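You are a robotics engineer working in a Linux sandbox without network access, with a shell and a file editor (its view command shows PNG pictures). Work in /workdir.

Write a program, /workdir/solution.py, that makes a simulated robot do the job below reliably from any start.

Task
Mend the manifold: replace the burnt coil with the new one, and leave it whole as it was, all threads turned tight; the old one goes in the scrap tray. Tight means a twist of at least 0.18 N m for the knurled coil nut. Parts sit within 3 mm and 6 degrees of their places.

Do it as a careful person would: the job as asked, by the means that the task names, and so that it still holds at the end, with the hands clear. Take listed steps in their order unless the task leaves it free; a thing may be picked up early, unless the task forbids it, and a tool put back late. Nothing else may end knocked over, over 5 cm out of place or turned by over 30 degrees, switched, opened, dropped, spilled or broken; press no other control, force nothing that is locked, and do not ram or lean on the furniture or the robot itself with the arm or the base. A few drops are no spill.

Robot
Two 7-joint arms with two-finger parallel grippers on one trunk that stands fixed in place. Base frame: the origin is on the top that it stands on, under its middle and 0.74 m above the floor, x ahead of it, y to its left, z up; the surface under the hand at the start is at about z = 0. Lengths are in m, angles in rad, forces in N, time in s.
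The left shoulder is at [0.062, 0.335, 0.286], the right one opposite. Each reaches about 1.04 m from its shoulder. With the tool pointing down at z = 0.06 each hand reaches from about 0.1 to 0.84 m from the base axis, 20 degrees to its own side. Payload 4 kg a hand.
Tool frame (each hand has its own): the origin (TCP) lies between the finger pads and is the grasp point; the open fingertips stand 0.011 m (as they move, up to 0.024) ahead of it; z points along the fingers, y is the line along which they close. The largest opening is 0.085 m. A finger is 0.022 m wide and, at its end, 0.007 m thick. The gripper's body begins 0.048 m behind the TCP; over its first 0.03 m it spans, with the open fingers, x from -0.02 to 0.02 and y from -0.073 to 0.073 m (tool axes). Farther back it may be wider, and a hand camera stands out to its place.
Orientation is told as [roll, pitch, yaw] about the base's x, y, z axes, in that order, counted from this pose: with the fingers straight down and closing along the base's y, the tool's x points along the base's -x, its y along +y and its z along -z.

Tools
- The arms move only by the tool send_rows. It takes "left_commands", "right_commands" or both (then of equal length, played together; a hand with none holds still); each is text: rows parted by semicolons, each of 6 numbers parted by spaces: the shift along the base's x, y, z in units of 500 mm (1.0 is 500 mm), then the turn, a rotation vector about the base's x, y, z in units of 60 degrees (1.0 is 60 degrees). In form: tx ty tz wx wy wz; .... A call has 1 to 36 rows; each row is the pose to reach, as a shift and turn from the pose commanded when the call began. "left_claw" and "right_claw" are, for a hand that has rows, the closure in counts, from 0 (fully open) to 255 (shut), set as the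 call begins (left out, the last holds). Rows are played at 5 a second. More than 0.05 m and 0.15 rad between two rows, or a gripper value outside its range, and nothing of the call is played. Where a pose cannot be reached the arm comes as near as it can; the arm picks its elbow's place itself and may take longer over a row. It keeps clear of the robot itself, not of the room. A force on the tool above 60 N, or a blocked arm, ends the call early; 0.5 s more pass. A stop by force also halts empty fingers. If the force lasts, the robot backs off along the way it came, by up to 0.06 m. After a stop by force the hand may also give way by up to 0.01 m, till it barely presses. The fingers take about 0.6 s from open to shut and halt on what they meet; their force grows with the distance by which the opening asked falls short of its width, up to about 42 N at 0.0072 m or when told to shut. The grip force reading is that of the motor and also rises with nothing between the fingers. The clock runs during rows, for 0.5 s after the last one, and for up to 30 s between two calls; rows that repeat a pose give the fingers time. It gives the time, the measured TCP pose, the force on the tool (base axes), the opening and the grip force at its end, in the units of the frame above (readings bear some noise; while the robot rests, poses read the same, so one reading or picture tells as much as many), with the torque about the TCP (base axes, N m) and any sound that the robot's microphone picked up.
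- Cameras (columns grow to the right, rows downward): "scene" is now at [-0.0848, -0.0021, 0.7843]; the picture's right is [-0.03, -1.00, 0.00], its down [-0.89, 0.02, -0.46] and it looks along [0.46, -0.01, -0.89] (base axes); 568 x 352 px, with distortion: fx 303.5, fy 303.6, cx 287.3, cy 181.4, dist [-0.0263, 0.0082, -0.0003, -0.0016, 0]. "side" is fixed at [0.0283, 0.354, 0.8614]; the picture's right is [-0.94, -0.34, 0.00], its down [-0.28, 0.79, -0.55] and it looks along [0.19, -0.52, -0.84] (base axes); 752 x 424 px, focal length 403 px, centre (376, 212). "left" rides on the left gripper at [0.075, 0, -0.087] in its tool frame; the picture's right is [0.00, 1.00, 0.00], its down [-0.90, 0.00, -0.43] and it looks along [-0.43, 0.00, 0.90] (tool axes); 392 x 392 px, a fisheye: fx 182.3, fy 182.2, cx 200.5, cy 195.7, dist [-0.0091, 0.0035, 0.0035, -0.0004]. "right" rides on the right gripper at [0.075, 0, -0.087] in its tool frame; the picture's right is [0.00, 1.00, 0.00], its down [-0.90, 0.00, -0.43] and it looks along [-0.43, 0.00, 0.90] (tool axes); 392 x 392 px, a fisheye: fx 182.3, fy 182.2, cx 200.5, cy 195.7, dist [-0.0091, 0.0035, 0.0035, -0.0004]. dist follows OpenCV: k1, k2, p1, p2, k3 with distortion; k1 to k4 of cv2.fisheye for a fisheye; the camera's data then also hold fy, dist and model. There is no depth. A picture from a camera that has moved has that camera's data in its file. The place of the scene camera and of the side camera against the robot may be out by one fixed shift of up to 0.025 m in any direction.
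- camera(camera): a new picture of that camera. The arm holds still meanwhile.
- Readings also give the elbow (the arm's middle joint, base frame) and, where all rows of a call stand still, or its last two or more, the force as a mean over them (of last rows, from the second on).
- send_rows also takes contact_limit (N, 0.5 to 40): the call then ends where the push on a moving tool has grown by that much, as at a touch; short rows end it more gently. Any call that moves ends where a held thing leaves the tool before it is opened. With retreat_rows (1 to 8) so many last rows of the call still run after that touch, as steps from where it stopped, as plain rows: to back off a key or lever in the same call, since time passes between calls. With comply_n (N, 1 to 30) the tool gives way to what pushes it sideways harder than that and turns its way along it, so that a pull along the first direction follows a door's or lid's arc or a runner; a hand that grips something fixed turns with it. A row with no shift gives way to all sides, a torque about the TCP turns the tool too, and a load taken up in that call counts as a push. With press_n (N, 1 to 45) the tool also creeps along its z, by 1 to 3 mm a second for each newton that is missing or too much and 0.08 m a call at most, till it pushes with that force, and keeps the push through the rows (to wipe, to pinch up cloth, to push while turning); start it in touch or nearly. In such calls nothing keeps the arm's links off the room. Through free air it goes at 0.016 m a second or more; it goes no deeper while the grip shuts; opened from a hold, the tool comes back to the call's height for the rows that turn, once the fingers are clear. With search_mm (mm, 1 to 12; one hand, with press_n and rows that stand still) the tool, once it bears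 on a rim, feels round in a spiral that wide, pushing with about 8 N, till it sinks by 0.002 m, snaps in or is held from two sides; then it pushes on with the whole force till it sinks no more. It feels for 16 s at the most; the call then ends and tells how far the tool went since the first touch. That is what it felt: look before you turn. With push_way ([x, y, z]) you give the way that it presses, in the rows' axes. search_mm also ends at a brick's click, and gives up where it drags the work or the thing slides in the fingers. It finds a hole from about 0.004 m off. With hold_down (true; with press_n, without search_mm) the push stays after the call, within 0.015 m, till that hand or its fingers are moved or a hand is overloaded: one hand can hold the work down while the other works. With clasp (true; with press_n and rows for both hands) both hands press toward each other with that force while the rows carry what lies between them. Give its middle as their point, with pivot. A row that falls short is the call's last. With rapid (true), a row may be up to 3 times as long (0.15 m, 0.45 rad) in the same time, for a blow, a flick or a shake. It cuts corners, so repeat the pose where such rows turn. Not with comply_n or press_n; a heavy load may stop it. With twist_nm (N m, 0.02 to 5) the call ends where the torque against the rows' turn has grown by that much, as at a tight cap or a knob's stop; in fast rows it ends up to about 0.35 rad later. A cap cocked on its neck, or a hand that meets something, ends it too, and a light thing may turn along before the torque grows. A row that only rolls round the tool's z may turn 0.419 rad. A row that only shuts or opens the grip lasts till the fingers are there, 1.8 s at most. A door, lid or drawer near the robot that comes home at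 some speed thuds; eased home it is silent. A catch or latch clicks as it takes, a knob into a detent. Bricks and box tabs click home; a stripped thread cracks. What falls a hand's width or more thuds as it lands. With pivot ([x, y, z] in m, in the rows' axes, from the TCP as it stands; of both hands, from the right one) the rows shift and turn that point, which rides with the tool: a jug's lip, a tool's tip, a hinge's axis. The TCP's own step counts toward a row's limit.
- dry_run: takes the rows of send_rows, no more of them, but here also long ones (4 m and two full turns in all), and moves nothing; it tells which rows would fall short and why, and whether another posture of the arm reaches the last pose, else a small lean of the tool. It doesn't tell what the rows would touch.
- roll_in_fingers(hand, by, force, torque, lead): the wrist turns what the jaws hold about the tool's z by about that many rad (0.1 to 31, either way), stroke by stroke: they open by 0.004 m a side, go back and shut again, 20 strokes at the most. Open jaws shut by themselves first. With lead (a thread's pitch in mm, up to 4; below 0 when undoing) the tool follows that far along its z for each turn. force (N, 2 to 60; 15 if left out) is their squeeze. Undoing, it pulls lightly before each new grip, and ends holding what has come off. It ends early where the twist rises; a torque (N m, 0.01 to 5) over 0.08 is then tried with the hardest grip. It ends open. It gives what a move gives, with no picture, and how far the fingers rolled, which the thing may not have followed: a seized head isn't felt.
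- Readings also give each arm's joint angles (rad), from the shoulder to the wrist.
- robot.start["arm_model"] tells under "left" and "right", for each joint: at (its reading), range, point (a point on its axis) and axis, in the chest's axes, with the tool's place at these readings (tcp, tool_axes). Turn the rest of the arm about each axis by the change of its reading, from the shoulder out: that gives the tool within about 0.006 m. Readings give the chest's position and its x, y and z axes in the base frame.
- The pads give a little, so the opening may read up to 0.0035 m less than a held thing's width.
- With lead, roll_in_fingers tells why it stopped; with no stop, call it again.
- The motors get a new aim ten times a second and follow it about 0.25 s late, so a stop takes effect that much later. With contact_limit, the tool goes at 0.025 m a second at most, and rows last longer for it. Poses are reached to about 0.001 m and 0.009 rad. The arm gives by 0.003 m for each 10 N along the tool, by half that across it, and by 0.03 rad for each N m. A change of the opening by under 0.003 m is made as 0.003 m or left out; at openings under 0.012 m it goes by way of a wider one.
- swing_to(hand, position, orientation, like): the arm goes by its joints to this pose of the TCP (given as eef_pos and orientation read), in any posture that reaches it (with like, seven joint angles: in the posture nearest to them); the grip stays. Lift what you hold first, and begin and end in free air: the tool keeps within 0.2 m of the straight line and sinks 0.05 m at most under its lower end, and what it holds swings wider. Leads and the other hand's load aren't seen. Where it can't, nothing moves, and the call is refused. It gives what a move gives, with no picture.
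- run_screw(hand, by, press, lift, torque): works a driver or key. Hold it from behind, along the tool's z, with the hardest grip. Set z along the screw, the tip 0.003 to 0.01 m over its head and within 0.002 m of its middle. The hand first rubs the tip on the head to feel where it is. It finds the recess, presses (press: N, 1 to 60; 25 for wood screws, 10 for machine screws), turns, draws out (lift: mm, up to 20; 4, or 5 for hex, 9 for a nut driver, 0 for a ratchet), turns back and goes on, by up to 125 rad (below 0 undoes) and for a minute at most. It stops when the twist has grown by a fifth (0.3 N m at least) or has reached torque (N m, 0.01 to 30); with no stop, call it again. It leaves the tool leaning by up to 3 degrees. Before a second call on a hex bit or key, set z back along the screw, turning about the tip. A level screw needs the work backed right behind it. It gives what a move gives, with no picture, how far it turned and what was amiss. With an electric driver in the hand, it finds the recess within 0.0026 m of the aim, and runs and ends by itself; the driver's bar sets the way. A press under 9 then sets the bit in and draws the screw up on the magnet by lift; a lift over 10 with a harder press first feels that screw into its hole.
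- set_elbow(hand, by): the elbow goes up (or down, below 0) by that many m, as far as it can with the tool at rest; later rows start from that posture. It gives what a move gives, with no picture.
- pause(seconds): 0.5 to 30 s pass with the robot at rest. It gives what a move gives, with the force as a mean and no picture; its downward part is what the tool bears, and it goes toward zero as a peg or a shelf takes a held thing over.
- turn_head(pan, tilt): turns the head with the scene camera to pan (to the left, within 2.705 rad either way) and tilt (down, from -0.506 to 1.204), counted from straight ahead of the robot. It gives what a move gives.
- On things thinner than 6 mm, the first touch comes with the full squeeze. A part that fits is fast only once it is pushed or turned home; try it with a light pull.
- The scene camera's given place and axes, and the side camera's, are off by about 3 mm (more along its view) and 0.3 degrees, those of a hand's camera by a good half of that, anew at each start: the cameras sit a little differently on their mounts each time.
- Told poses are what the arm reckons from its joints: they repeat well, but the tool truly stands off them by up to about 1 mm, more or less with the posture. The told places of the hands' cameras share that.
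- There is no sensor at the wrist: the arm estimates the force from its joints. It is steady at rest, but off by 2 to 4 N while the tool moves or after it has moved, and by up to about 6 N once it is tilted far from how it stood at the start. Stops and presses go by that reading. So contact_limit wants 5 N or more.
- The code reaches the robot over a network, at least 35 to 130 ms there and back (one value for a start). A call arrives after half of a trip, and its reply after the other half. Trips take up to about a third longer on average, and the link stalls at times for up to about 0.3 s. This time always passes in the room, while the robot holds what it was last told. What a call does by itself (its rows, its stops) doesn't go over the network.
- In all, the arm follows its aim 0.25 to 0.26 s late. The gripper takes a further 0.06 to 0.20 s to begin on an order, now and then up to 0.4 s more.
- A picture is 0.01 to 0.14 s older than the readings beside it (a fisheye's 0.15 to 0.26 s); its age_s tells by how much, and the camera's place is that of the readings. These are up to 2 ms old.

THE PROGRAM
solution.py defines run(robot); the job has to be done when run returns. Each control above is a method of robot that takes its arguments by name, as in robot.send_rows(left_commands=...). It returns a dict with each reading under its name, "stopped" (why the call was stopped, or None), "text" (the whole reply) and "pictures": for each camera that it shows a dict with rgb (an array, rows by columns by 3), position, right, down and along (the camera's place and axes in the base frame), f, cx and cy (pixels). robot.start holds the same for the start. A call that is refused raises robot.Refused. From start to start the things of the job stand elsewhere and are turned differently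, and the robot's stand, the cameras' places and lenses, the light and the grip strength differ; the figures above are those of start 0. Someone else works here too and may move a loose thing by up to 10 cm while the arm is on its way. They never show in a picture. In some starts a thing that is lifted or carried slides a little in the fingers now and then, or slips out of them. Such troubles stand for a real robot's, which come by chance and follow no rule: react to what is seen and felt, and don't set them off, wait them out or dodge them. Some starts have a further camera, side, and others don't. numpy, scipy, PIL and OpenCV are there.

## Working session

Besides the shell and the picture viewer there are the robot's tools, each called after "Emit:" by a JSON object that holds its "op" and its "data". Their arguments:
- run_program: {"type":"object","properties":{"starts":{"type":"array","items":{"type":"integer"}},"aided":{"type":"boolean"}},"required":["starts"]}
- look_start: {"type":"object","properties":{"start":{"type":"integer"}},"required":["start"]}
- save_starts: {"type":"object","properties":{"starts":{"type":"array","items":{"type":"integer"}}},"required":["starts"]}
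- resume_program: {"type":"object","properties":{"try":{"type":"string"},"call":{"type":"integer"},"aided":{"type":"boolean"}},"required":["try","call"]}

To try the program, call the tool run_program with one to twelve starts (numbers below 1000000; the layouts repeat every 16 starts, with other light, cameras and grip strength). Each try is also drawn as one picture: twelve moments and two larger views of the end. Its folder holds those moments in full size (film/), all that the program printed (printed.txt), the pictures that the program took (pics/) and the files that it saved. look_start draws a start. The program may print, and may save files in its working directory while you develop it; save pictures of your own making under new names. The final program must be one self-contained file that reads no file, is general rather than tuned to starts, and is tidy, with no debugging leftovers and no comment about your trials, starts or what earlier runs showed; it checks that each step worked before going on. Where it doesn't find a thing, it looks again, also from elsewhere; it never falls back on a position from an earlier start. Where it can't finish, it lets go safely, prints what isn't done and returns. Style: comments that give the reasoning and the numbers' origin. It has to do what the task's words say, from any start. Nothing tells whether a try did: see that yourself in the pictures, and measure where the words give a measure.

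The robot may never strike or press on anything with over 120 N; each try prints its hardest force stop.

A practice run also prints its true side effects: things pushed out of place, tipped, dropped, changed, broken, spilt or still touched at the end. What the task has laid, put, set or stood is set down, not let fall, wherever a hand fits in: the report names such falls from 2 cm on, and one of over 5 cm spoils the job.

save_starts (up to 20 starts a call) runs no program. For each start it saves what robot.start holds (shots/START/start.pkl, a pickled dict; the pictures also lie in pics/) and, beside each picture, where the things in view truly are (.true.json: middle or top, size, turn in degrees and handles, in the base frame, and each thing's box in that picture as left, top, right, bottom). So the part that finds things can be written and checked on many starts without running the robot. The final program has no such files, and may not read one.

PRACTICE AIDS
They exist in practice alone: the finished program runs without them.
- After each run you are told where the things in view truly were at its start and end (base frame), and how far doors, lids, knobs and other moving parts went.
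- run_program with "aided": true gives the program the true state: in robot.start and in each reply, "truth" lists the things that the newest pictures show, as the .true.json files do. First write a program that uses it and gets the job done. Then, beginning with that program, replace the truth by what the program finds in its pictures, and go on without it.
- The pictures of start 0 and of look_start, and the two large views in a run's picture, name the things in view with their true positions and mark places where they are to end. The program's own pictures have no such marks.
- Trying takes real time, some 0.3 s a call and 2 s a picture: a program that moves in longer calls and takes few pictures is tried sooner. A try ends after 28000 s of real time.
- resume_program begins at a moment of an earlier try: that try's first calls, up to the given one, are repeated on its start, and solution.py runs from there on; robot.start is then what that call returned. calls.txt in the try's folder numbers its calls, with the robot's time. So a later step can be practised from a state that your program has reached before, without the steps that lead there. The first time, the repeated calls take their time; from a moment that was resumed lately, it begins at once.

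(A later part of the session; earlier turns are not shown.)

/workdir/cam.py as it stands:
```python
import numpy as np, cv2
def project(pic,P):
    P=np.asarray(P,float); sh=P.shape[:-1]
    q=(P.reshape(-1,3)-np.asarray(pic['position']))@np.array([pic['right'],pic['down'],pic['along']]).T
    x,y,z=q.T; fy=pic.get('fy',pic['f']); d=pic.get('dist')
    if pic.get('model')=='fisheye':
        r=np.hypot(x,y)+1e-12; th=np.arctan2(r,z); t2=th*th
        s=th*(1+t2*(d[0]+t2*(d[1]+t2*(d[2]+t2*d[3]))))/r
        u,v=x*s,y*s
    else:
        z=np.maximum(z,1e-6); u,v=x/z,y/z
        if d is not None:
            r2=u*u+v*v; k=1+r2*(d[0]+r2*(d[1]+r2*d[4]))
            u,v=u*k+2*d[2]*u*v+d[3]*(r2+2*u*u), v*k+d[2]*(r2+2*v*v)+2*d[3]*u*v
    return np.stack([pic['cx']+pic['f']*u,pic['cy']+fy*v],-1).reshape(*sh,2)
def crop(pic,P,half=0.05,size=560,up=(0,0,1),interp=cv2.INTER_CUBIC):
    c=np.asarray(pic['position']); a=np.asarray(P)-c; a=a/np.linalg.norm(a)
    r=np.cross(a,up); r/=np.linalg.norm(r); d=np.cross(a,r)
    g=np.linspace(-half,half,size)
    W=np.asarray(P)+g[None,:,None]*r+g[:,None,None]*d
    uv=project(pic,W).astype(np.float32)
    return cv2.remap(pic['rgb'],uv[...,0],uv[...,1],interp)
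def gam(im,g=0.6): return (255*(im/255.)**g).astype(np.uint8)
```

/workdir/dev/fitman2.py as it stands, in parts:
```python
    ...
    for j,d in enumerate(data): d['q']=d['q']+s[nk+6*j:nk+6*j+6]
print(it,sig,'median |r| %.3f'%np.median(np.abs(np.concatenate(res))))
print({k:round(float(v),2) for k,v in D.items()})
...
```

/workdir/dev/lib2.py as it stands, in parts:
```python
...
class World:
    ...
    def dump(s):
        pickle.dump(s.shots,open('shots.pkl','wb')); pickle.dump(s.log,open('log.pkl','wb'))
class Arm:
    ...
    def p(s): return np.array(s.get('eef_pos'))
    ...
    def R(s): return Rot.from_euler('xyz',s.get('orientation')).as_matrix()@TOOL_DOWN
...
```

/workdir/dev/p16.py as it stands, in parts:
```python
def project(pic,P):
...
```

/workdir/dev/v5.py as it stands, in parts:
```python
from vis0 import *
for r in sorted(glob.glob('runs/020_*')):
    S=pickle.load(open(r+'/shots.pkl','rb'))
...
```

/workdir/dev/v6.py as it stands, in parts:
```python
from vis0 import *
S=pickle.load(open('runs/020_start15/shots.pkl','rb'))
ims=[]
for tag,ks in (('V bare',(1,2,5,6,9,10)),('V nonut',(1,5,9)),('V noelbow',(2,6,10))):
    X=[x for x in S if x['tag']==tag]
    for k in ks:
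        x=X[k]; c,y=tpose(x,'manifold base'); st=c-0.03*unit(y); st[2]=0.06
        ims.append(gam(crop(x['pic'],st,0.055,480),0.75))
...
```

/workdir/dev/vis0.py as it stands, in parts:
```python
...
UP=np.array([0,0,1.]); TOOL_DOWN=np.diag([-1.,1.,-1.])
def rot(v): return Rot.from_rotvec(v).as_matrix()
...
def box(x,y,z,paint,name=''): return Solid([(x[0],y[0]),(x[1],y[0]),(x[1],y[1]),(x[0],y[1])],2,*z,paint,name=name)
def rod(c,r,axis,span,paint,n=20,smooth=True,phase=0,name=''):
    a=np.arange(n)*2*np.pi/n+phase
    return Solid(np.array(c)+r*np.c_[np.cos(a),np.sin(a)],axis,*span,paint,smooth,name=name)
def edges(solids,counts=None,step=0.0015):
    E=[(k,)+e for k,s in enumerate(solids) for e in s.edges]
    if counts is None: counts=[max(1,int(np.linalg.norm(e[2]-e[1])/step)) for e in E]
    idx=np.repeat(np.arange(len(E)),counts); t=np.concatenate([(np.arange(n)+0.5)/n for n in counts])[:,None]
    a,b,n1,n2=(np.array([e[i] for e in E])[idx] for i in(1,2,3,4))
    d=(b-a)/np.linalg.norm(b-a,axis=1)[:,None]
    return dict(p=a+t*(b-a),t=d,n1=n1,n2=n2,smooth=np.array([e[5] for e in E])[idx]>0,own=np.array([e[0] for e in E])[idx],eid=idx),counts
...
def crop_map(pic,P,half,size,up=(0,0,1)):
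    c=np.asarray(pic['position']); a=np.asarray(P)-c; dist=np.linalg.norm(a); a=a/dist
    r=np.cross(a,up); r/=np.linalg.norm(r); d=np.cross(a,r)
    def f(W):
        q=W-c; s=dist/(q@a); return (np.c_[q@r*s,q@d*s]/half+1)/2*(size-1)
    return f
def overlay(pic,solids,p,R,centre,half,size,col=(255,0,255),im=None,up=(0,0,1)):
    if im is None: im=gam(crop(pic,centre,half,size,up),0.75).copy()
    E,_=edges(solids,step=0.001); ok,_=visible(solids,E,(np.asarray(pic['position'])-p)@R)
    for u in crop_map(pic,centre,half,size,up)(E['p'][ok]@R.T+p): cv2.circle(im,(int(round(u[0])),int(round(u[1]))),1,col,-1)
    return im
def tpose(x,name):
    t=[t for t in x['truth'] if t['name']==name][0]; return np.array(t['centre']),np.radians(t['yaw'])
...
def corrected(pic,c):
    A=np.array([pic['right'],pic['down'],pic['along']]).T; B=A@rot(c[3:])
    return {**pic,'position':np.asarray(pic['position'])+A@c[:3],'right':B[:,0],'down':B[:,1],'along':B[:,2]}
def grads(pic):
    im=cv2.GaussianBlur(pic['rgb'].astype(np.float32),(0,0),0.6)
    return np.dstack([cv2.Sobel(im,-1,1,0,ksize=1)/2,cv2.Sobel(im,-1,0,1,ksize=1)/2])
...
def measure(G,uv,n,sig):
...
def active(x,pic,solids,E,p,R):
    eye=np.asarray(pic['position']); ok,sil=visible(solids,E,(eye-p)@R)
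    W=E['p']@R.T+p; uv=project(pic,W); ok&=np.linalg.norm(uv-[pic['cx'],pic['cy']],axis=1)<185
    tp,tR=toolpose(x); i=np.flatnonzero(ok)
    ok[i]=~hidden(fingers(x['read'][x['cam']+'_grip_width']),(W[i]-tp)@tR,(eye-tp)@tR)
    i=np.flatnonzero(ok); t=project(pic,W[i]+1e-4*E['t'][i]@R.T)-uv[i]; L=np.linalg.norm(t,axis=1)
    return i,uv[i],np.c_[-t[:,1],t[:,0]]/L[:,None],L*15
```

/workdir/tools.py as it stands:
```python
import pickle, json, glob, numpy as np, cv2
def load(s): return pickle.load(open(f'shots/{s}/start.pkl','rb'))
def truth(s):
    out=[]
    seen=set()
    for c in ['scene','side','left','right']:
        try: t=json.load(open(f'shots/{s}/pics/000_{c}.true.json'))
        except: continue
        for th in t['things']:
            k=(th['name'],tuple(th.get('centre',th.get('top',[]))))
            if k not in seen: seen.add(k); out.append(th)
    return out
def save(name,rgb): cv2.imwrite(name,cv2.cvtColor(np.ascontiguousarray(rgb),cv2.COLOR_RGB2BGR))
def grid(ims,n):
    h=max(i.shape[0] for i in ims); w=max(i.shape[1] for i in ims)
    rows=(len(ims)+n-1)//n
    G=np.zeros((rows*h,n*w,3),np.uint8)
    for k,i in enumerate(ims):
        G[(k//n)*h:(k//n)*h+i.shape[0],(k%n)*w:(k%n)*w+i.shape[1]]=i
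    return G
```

View /workdir/v/a.png

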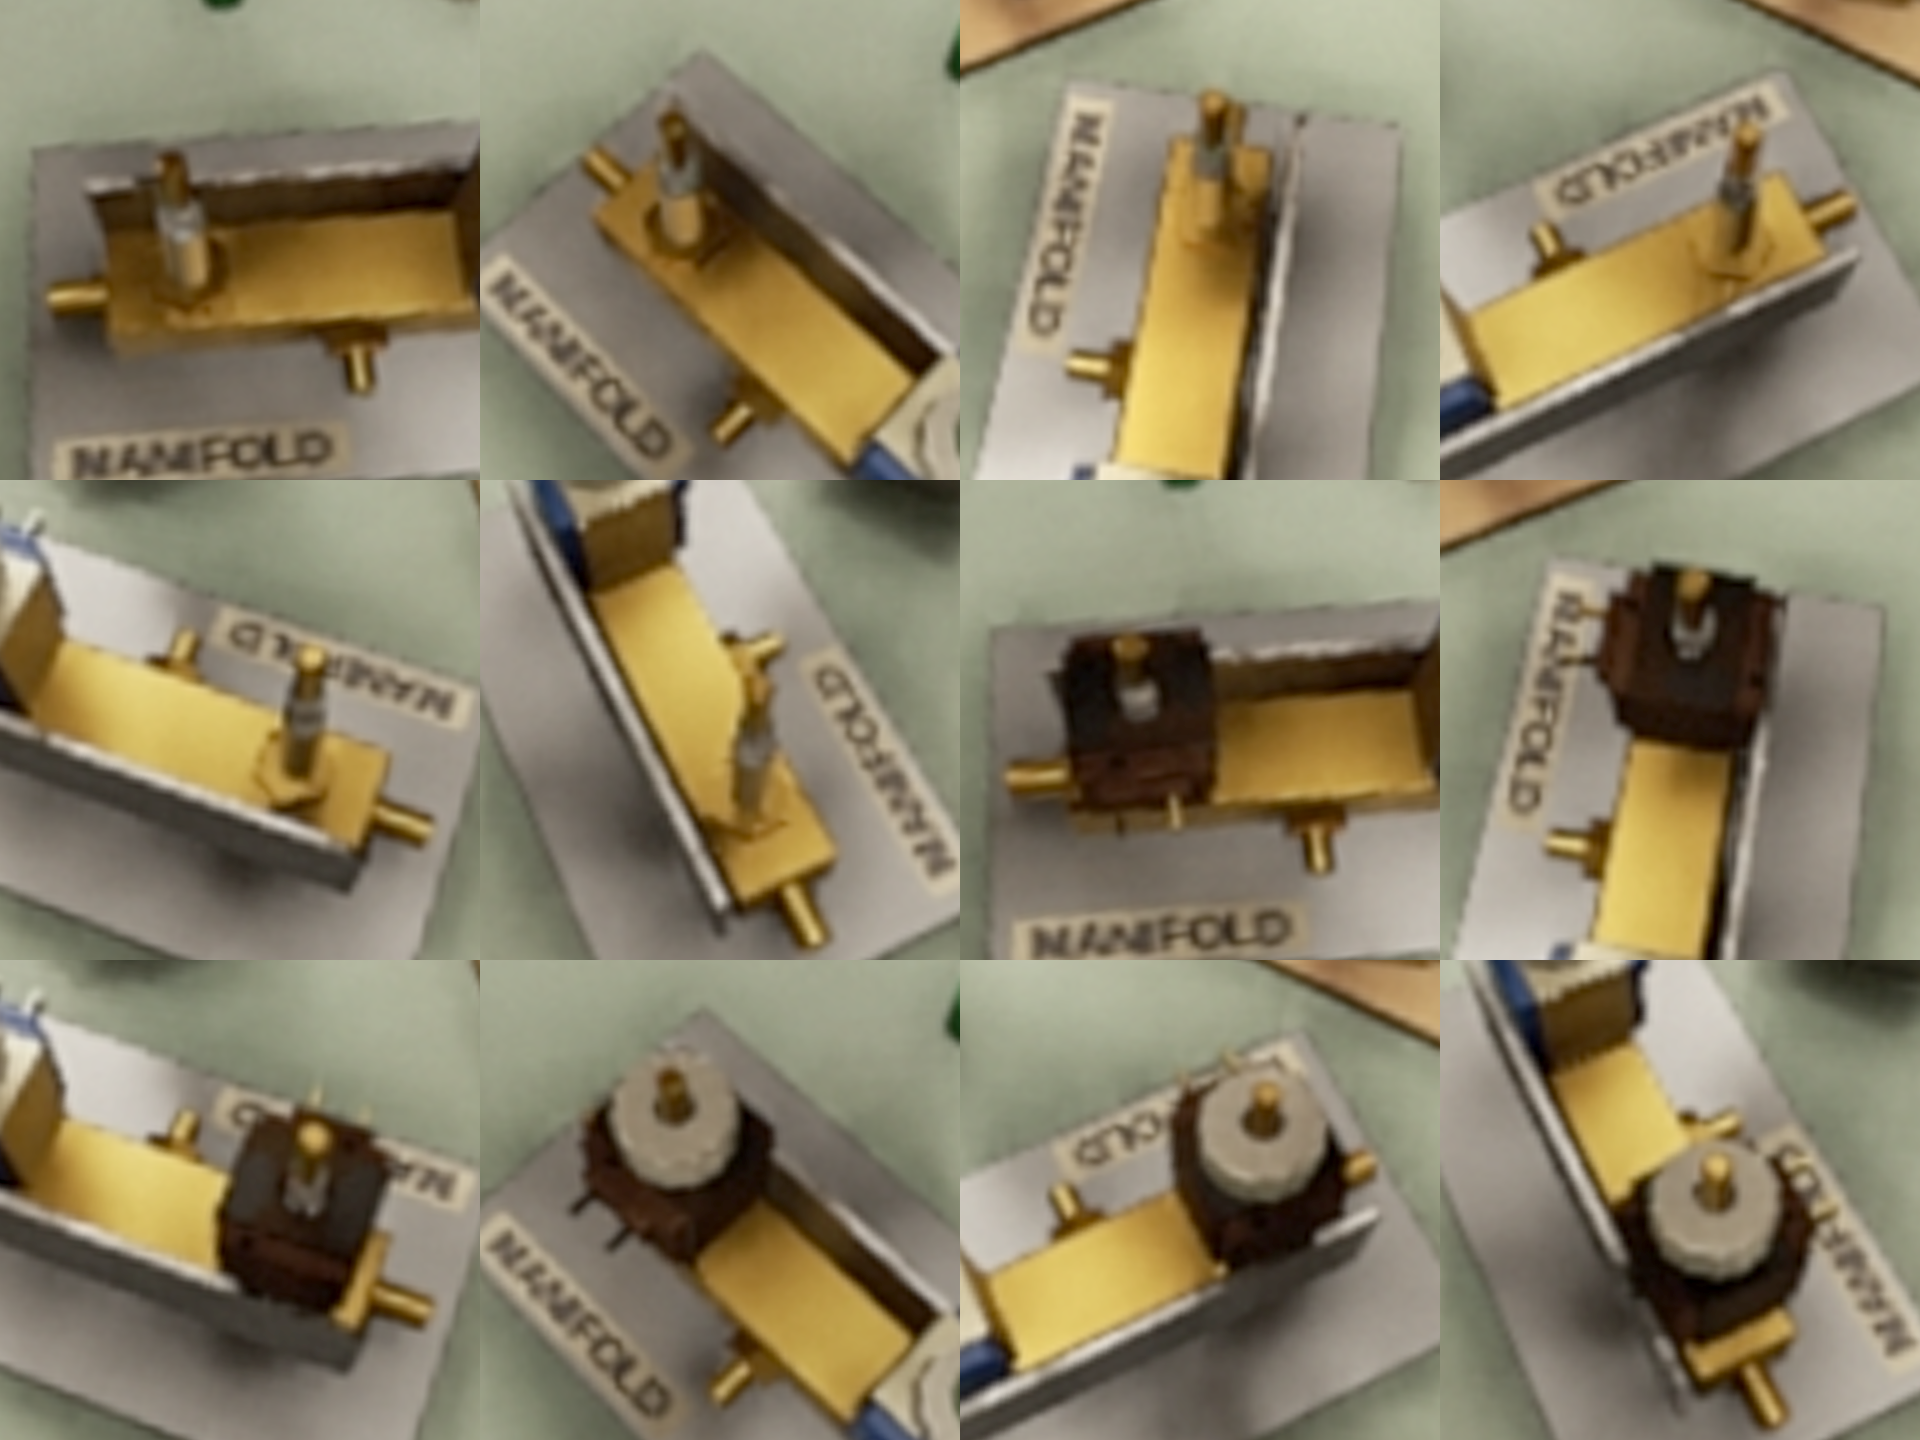

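```bash
cd /workdir && cat > dev/fit3.py <<'E'
from vis0 import *
import vis0
D=dict(px=88,py=52,pz=5,bx=58,by=14,bz=37,wx=66,wy0=18,wy1=21,wz=52,sx=42,portz=22,portr=3.5,portx=76,fpr=3,fpy=32,fhr=7,fhy=20,
  cx=16.5,cy=12.5,ch=35,kx=15,ky=17,kz=1.5,qx=10,qy=21,qz0=17,qz1=31,nr=13,nz0=77,nz1=89.5,er=8,ez=93,ez1=112,sr=3.5,sz=107,sy=21.5,cz=42,lx0=-82,lx1=-2,ly0=-49,ly1=-35,
  tr=4.7,tz=77,thr=4,thz=88,pr=3.2,ptop=104,ou=0,ov=0)
def coil(D,x):
    z=D['cz']; h=D['ch']; kz=(z+D['kz'],z+h-D['kz'])
    return [box((x-D['cx'],x+D['cx']),(-D['cy'],D['cy']),(z,z+h),'metal'),box((x-D['kx'],x+D['kx']),(-D['ky'],-D['cy']),kz,'black'),box((x-D['kx'],x+D['kx']),(D['cy'],D['ky']),kz,'black'),
            box((x-D['qx'],x+D['qx']),(-D['qy'],-D['ky']),(z+D['qz0'],z+D['qz1']),'black')]
def man(D,parts):
    S=[box((-D['px'],D['px']),(-D['py'],D['py']),(0,D['pz']),'grey'),box((-D['bx'],D['bx']),(-D['by'],D['by']),(D['pz'],D['bz']),'brass'),
       box((-D['wx'],D['wx']),(D['wy0'],D['wy1']),(D['pz'],D['wz']),'grey'),rod((0,D['portz']),D['portr'],0,(-D['portx'],D['portx']),'brass',12),
       rod((D['portz'],0),D['fpr'],1,(-D['fpy'],0),'brass',12),rod((D['portz'],0),D['fhr'],1,(-D['fhy'],0),'brass',12),box((D['lx0'],D['lx1']),(D['ly0'],D['ly1']),(D['pz'],D['pz']+0.05),'white')]
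    for x,has in((D['sx'],('coil','nut','elbow')),(-D['sx'],parts)):
        S+=[rod((x,0),D['tr'],2,(D['cz'],D['tz']),'s',12),rod((x,0),D['thr'],2,(D['tz'],D['thz']),'s',12),rod((x,0),D['pr'],2,(D['thz'],D['ptop']),'s',12)]
        if 'coil' in has: S+=coil(D,x)
        if 'nut' in has: S+=[rod((x,0),D['nr'],2,(D['nz0'],D['nz1']),'white',24)]
        if 'elbow' in has: S+=[rod((x,0),D['er'],2,(D['ez'],D['ez1']),'green'),rod((D['sz'],x),D['sr'],1,(0,D['sy']),'green',12)]
    return S
ST={'V full':('coil','nut','elbow'),'V noelbow':('coil','nut'),'V nonut':('coil',),'V bare':()}
keys=[k for k in D if k not in('ou','ov')]
D0=dict(D); runs=sorted(glob.glob('runs/020_*')); data=[]
for r in runs:
    A=pickle.load(open(r+'/shots.pkl','rb')); groups=[]
    for tag in ST:
        S=[x for x in A if x['tag']==tag]
        if not S: continue
        c,y=tpose(S[0],'manifold base'); groups.append(dict(tag=tag,S=S,G=[grads(x['pic']) for x in S],q=np.r_[c[0],c[1],0,y],q0=np.r_[c[0],c[1],0,y]))
    data.append(dict(run=r,groups=groups,cam=np.zeros(6)))
def pc(x,cam): p=corrected(x['pic'],cam); return {**p,'cx':p['cx']+D['ou'],'cy':p['cy']+D['ov']}
for it,sig in enumerate([2.5,2,1.5,1.5,1.2,1,1,.8,.8,.8,.8,.8]):
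    free=it>=2; M={}
    for tag,parts in ST.items():
        solids=man(D,parts); E,counts=edges(solids,step=0.002)
        M[tag]=(solids,E,np.array([(edges(man({**D,k:D[k]+0.01},parts),counts)[0]['p']-E['p'])/0.01 for k in keys]))
    nk=len(keys)+2; N=nk+sum(6+4*len(d['groups']) for d in data); H=np.zeros((N,N)); g=np.zeros(N); res=[]; at=nk; per=[]
    for d in data:
        ci=at+np.arange(6); at+=6; d['ci']=ci
        for gr in d['groups']:
            gi=at+np.arange(4); at+=4; gr['gi']=gi; q=gr['q']; R=rot(UP*q[3]); solids,E,dE=M[gr['tag']]; idx=np.r_[np.arange(nk),ci,gi]
            for x,G in zip(gr['S'],gr['G']):
                pic=pc(x,d['cam']); i,uv,n,dens=active(x,pic,solids,E,q[:3],R); off,st=measure(G,uv,n,sig)
                W=E['p'][i]@R.T+q[:3]; gg=np.array([((project(pic,W+1e-6*e)-uv)*n).sum(1)/1e-6 for e in np.eye(3)]).T
                A=np.array([pic['right'],pic['down'],pic['along']]).T
                J=np.c_[np.einsum('kij,ij->ik',dE[:,i],gg@R),n,-gg@A,-np.cross(W-pic['position'],gg)@A,gg,np.cross(W-q[:3],gg)[:,2]]
                w=np.minimum(dens,2)*st**2/(st**2+15**2)/(1+(off/(0.5*sig))**2)**2/4
                H[np.ix_(idx,idx)]+=J.T@(w[:,None]*J); g[idx]+=J.T@(w*off); res.append(off[st>15])
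                Jp=J[:,[-4,-3]]; per.append(np.linalg.solve(Jp.T@(w[:,None]*Jp),Jp.T@(w*off)))
            pr=1/np.array([1e-3,1e-3,0.3e-3,0.01])**2; H[gi,gi]+=pr; g[gi]+=pr*(gr['q0']-q)
        pr=1/np.array([1.5e-3]*3+[0.003]*3)**2*10; H[ci,ci]+=pr; g[ci]-=pr*d['cam']
    k=np.arange(nk); H[k,k]+=3 if free else 1e9
    for name in ('sx','px'): j=keys.index(name); H[j,j]+=1e4; g[j]+=1e4*(D0[name]-D[name])
    s=np.linalg.solve(H,g)
    for k,v in zip(keys+['ou','ov'],s): D[k]+=v
    for d in data:
        d['cam']+=s[d['ci']]
        for gr in d['groups']: gr['q']=gr['q']+s[gr['gi']]
    print(it,sig,'median |r| %.3f'%np.median(np.abs(np.concatenate(res))),'per-picture step rms mm',(np.std(per,0)*1e3).round(2))
print({k:round(float(v),2) for k,v in D.items()})
for d in data: gr=d['groups'][0]; print(d['run'][5:],((gr['q'][:3]-gr['q0'][:3])*1e3).round(1),round(np.degrees(gr['q'][3]-gr['q0'][3]),2),(d['cam'][:3]*1e3).round(1),np.degrees(d['cam'][3:]).round(2))
pickle.dump((D,{d['run']:(d['cam'],{g['tag']:g['q'] for g in d['groups']}) for d in data}),open('dev/man3.pkl','wb'))
d=data[3]; ims=[]
for gr,k in ((0,1),(0,6),(3,1),(3,6)):
    gr=d['groups'][gr]; q=gr['q']; ims.append(overlay(pc(gr['S'][k],d['cam']),man(D,ST[gr['tag']]),q[:3],rot(UP*q[3]),q[:3]+UP*0.052,0.09,800))
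save('v/a.png',grid(ims,2))
E
time python3 dev/fit3.py
```

```text
0 2.5 median |r| 1.319 per-picture step rms mm [0.31 0.41]
1 2 median |r| 1.074 per-picture step rms mm [0.23 0.31]
2 1.5 median |r| 0.863 per-picture step rms mm [0.16 0.22]
3 1.5 median |r| 0.762 per-picture step rms mm [0.16 0.2 ]
4 1.2 median |r| 0.608 per-picture step rms mm [0.13 0.14]
5 1 median |r| 0.515 per-picture step rms mm [0.1  0.11]
6 1 median |r| 0.475 per-picture step rms mm [0.1 0.1]
7 0.8 median |r| 0.418 per-picture step rms mm [0.08 0.08]
8 0.8 median |r| 0.402 per-picture step rms mm [0.08 0.08]
9 0.8 median |r| 0.390 per-picture step rms mm [0.08 0.08]
10 0.8 median |r| 0.382 per-picture step rms mm [0.08 0.08]
11 0.8 median |r| 0.377 per-picture step rms mm [0.08 0.07]
{'px': 87.99, 'py': 51.35, 'pz': 8.68, 'bx': 57.06, 'by': 13.44, 'bz': 34.03, 'wx': 65.92, 'wy0': 17.62, 'wy1': 20.92, 'wz': 52.0, 'sx': 42.02, 'portz': 22.71, 'portr': 2.02, 'portx': 76.17, 'fpr': 2.86, 'fpy': 31.27, 'fhr': 8.16, 'fhy': 19.89, 'cx': 16.39, 'cy': 12.04, 'ch': 34.59, 'kx': 14.56, 'ky': 16.67, 'kz': 1.75, 'qx': 9.6, 'qy': 20.95, 'qz0': 18.49, 'qz1': 30.02, 'nr': 12.98, 'nz0': 77.07, 'nz1': 88.08, 'er': 7.86, 'ez': 92.81, 'ez1': 110.55, 'sr': 3.52, 'sz': 107.04, 'sy': 21.42, 'cz': 40.96, 'lx0': -81.74, 'lx1': -2.74, 'ly0': -51.21, 'ly1': -35.12, 'tr': 4.7, 'tz': 75.27, 'thr': 3.94, 'thz': 86.82, 'pr': 2.77, 'ptop': 102.24, 'ou': -0.34, 'ov': 0.52}
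020_start1 [-0.4  0.  -0. ] -0.53 [-0.4  1.9 -0.6] [-0.04  0.01 -0.  ]
020_start11 [-0.7 -0.9 -0.2] -0.2 [-0.3  0.8 -2.4] [-0.02  0.01 -0.  ]
020_start13 [ 1.2 -1.  -0.1] -0.34 [-0.8  1.3  2.7] [-0.09 -0.04 -0.02]
020_start15 [0.2 1.4 0. ] -0.39 [ 0.4  0.1 -2.4] [0.04 0.02 0.01]
020_start22 [ 0.   0.3 -0.2] -0.12 [-0.9  0.8 -1.6] [-0.01 -0.05 -0.01]
020_start31 [0.3 0.4 0. ] -0.24 [ 0.4  0.8 -0.4] [ 0.01  0.   -0.01]
020_start6 [-0.6 -1.3 -0.1] 0.08 [0.7 0.8 0.2] [ 0.03  0.04 -0.04]
020_start8 [-0.2  0.  -0. ] -0.16 [ 0.7 -0.3  0.5] [ 0.08  0.04 -0.01]
real	1m24.962s
user	2m34.346s
sys	0m1.459s
```

View /workdir/v/a.png

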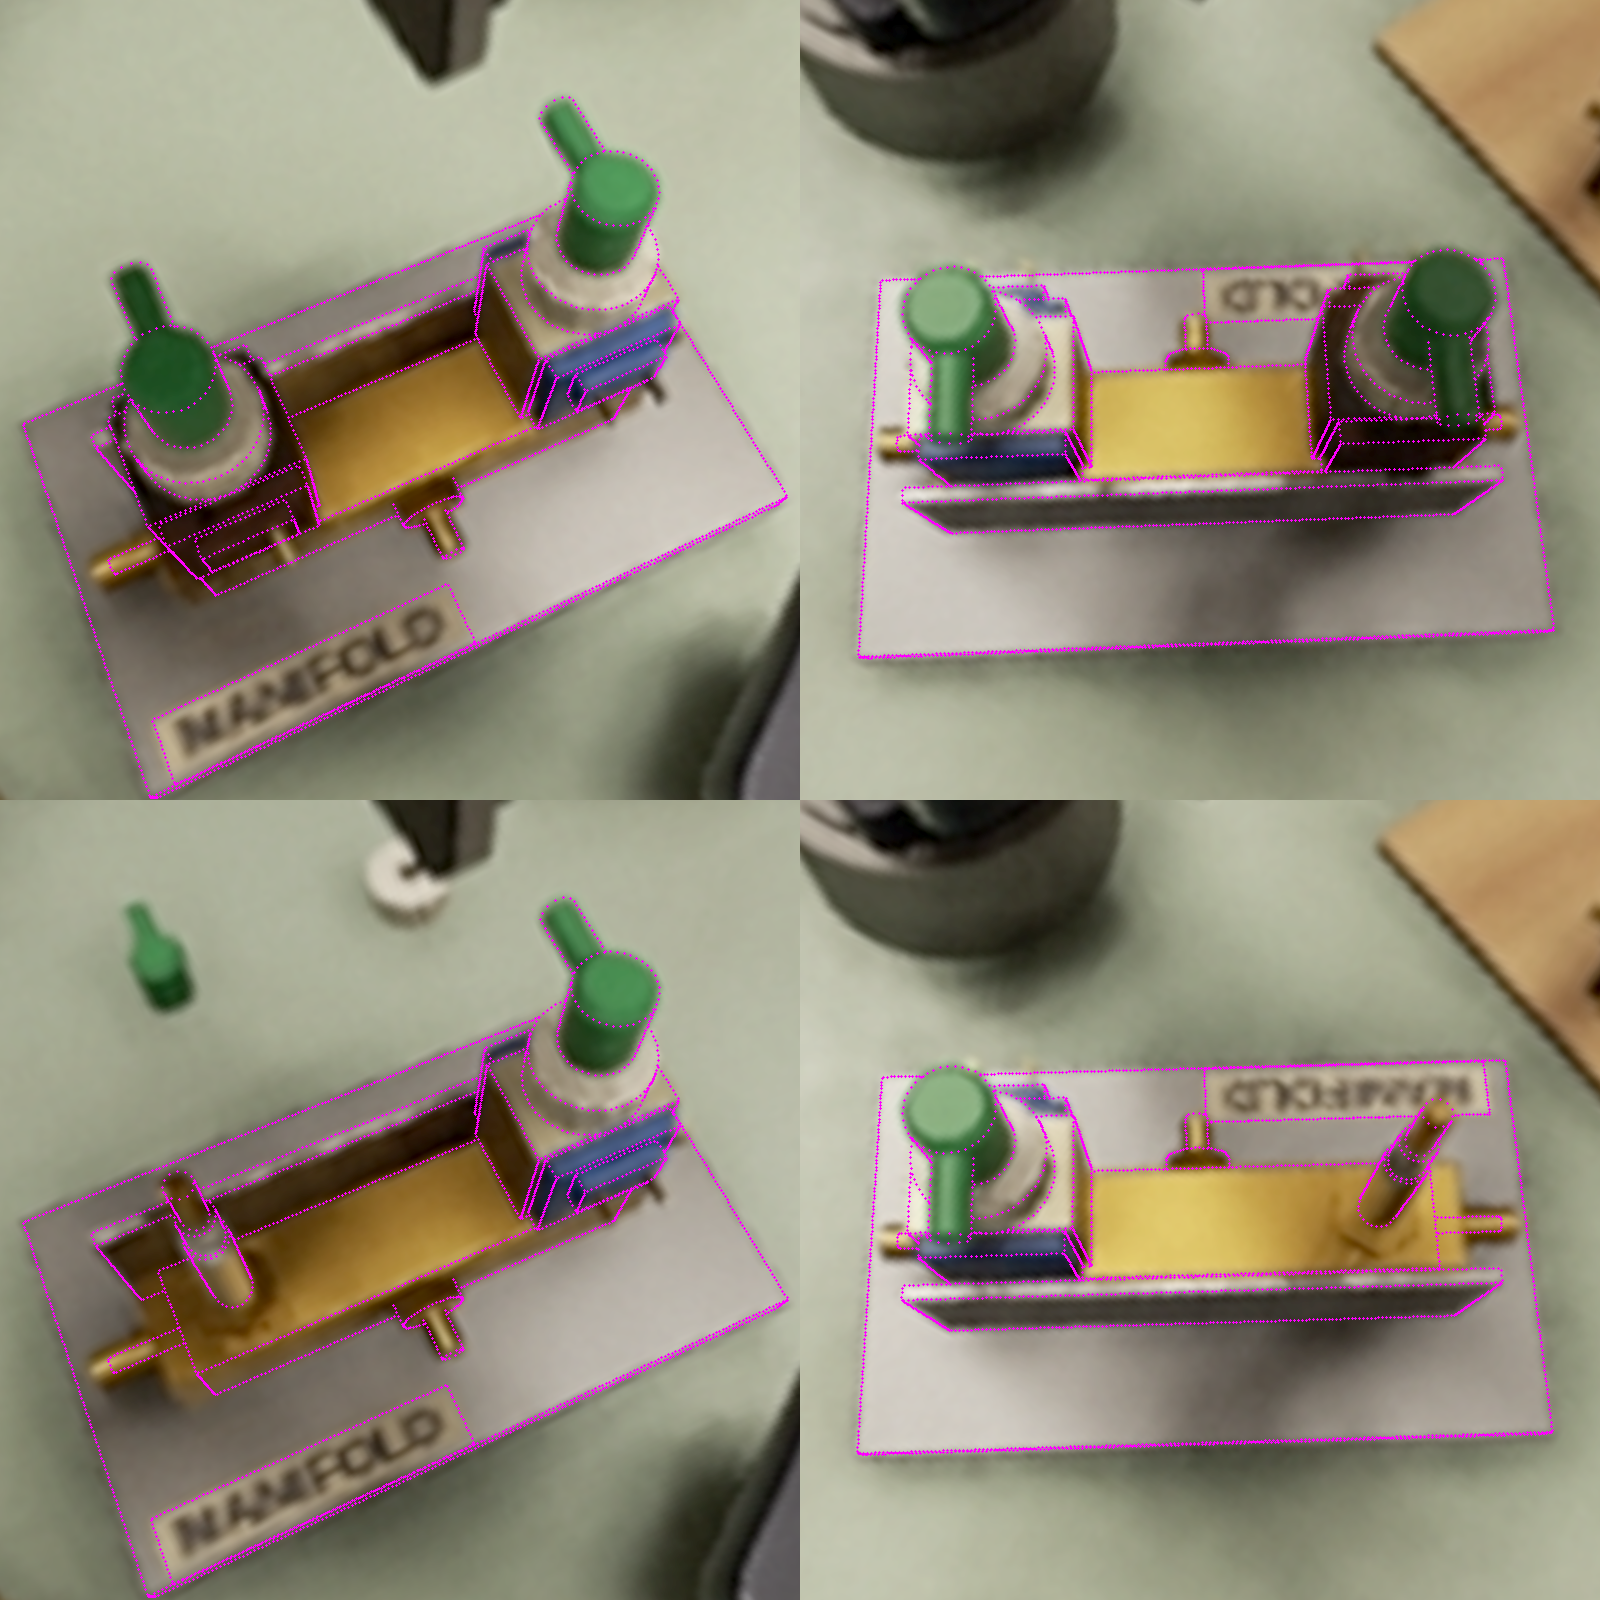

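```bash
cd /workdir && python3 - <<'E'
s=open('dev/fit3.py').read()
s=s.replace("ST={","D.update({'py': 52, 'pz': 8, 'bx': 64, 'by': 13.5, 'bz': 34, 'wx': 66, 'wy0': 17.6, 'wy1': 21, 'wz': 52.0, 'portz': 22, 'portr': 3.6, 'portx': 80, 'fpr': 3, 'fpy': 31.5, 'fhr': 8, 'fhy': 20, 'cx': 16.4, 'cy': 12, 'ch': 34.6, 'kx': 14.6, 'ky': 16.7, 'kz': 1.75, 'qx': 9.6, 'qy': 21, 'qz0': 18.5, 'qz1': 30, 'nr': 13, 'nz0': 77, 'nz1': 88.5, 'er': 7.9, 'ez': 93, 'ez1': 111, 'sr': 3.5, 'sz': 107, 'sy': 21.4, 'cz': 41.5, 'lx0': -82, 'lx1': -2.7, 'ly0': -49, 'ly1': -35, 'tr': 4.7, 'tz': 76, 'thr': 4, 'thz': 87, 'pr': 2.9, 'ptop': 103})\nST={",1)
s=s.replace("*3)**2*10","*3)**2").replace("[2.5,2,1.5,1.5,1.2,1,1,.8,.8,.8,.8,.8]","[2.5,2,2,1.5,1.5,1.5,1.2,1.2,1.2,1,1,1,1,1,1,1,1,1]").replace("free=it>=2","free=it>=4")
s=s.replace("H[k,k]+=3 if free else 1e9","H[k,k]+=np.r_[np.full(nk-2,3 if free else 1e9),0.1,0.1]").replace("('sx','px')","('sx','px','portr','ly0')")
s=s.replace("s=np.linalg.solve(H,g)","s=np.linalg.solve(H,g)*(1.7 if it>2 else 1)")
open('dev/fit3.py','w').write(s)
E
time python3 dev/fit3.py | tail -12
```

```text
15 1 median |r| 0.396 per-picture step rms mm [0.09 0.09]
16 1 median |r| 0.396 per-picture step rms mm [0.09 0.09]
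17 1 median |r| 0.396 per-picture step rms mm [0.09 0.09]
{'px': 87.99, 'py': 51.44, 'pz': 9.48, 'bx': 63.66, 'by': 13.54, 'bz': 33.44, 'wx': 66.02, 'wy0': 17.57, 'wy1': 20.86, 'wz': 52.28, 'sx': 42.02, 'portz': 21.14, 'portr': 3.6, 'portx': 80.93, 'fpr': 4.33, 'fpy': 30.71, 'fhr': 8.38, 'fhy': 19.99, 'cx': 16.38, 'cy': 11.99, 'ch': 34.65, 'kx': 14.6, 'ky': 16.66, 'kz': 1.94, 'qx': 9.65, 'qy': 20.98, 'qz0': 18.96, 'qz1': 30.02, 'nr': 12.97, 'nz0': 77.45, 'nz1': 88.45, 'er': 7.87, 'ez': 93.25, 'ez1': 111.0, 'sr': 3.55, 'sz': 107.42, 'sy': 21.4, 'cz': 41.23, 'lx0': -81.66, 'lx1': -2.73, 'ly0': -49.0, 'ly1': -34.96, 'tr': 4.85, 'tz': 72.88, 'thr': 4.29, 'thz': 86.78, 'pr': 2.84, 'ptop': 102.35, 'ou': -0.35, 'ov': 1.15}
020_start1 [-0.2  0.1  0.1] -0.43 [-0.7  2.9 -0.9] [-0.06  0.08 -0.08]
020_start11 [-0.7 -1.   0. ] -0.1 [-0.5  1.5 -3.1] [-0.13  0.06 -0.08]
020_start13 [ 1.3 -1.  -0.3] -0.22 [-1.4  1.7  4.6] [-0.14  0.14 -0.16]
020_start15 [0.2 1.4 0. ] -0.36 [ 0.5  0.7 -2.7] [-0.05  0.01 -0.  ]
020_start22 [ 0.   0.3 -0.2] -0.18 [-1.1  1.6 -1.9] [-0.06 -0.02  0.03]
020_start31 [0.4 0.4 0. ] -0.23 [ 0.5  1.6 -0.5] [-0.01 -0.03 -0.04]
020_start6 [-0.5 -1.2 -0.2] 0.2 [0.5 1.8 0.1] [ 0.07  0.12 -0.14]
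020_start8 [-0.2  0.1 -0.2] -0.13 [0.6 0.6 0.8] [ 0.12  0.13 -0.06]
real	2m5.169s
user	3m49.685s
sys	0m1.321s
```

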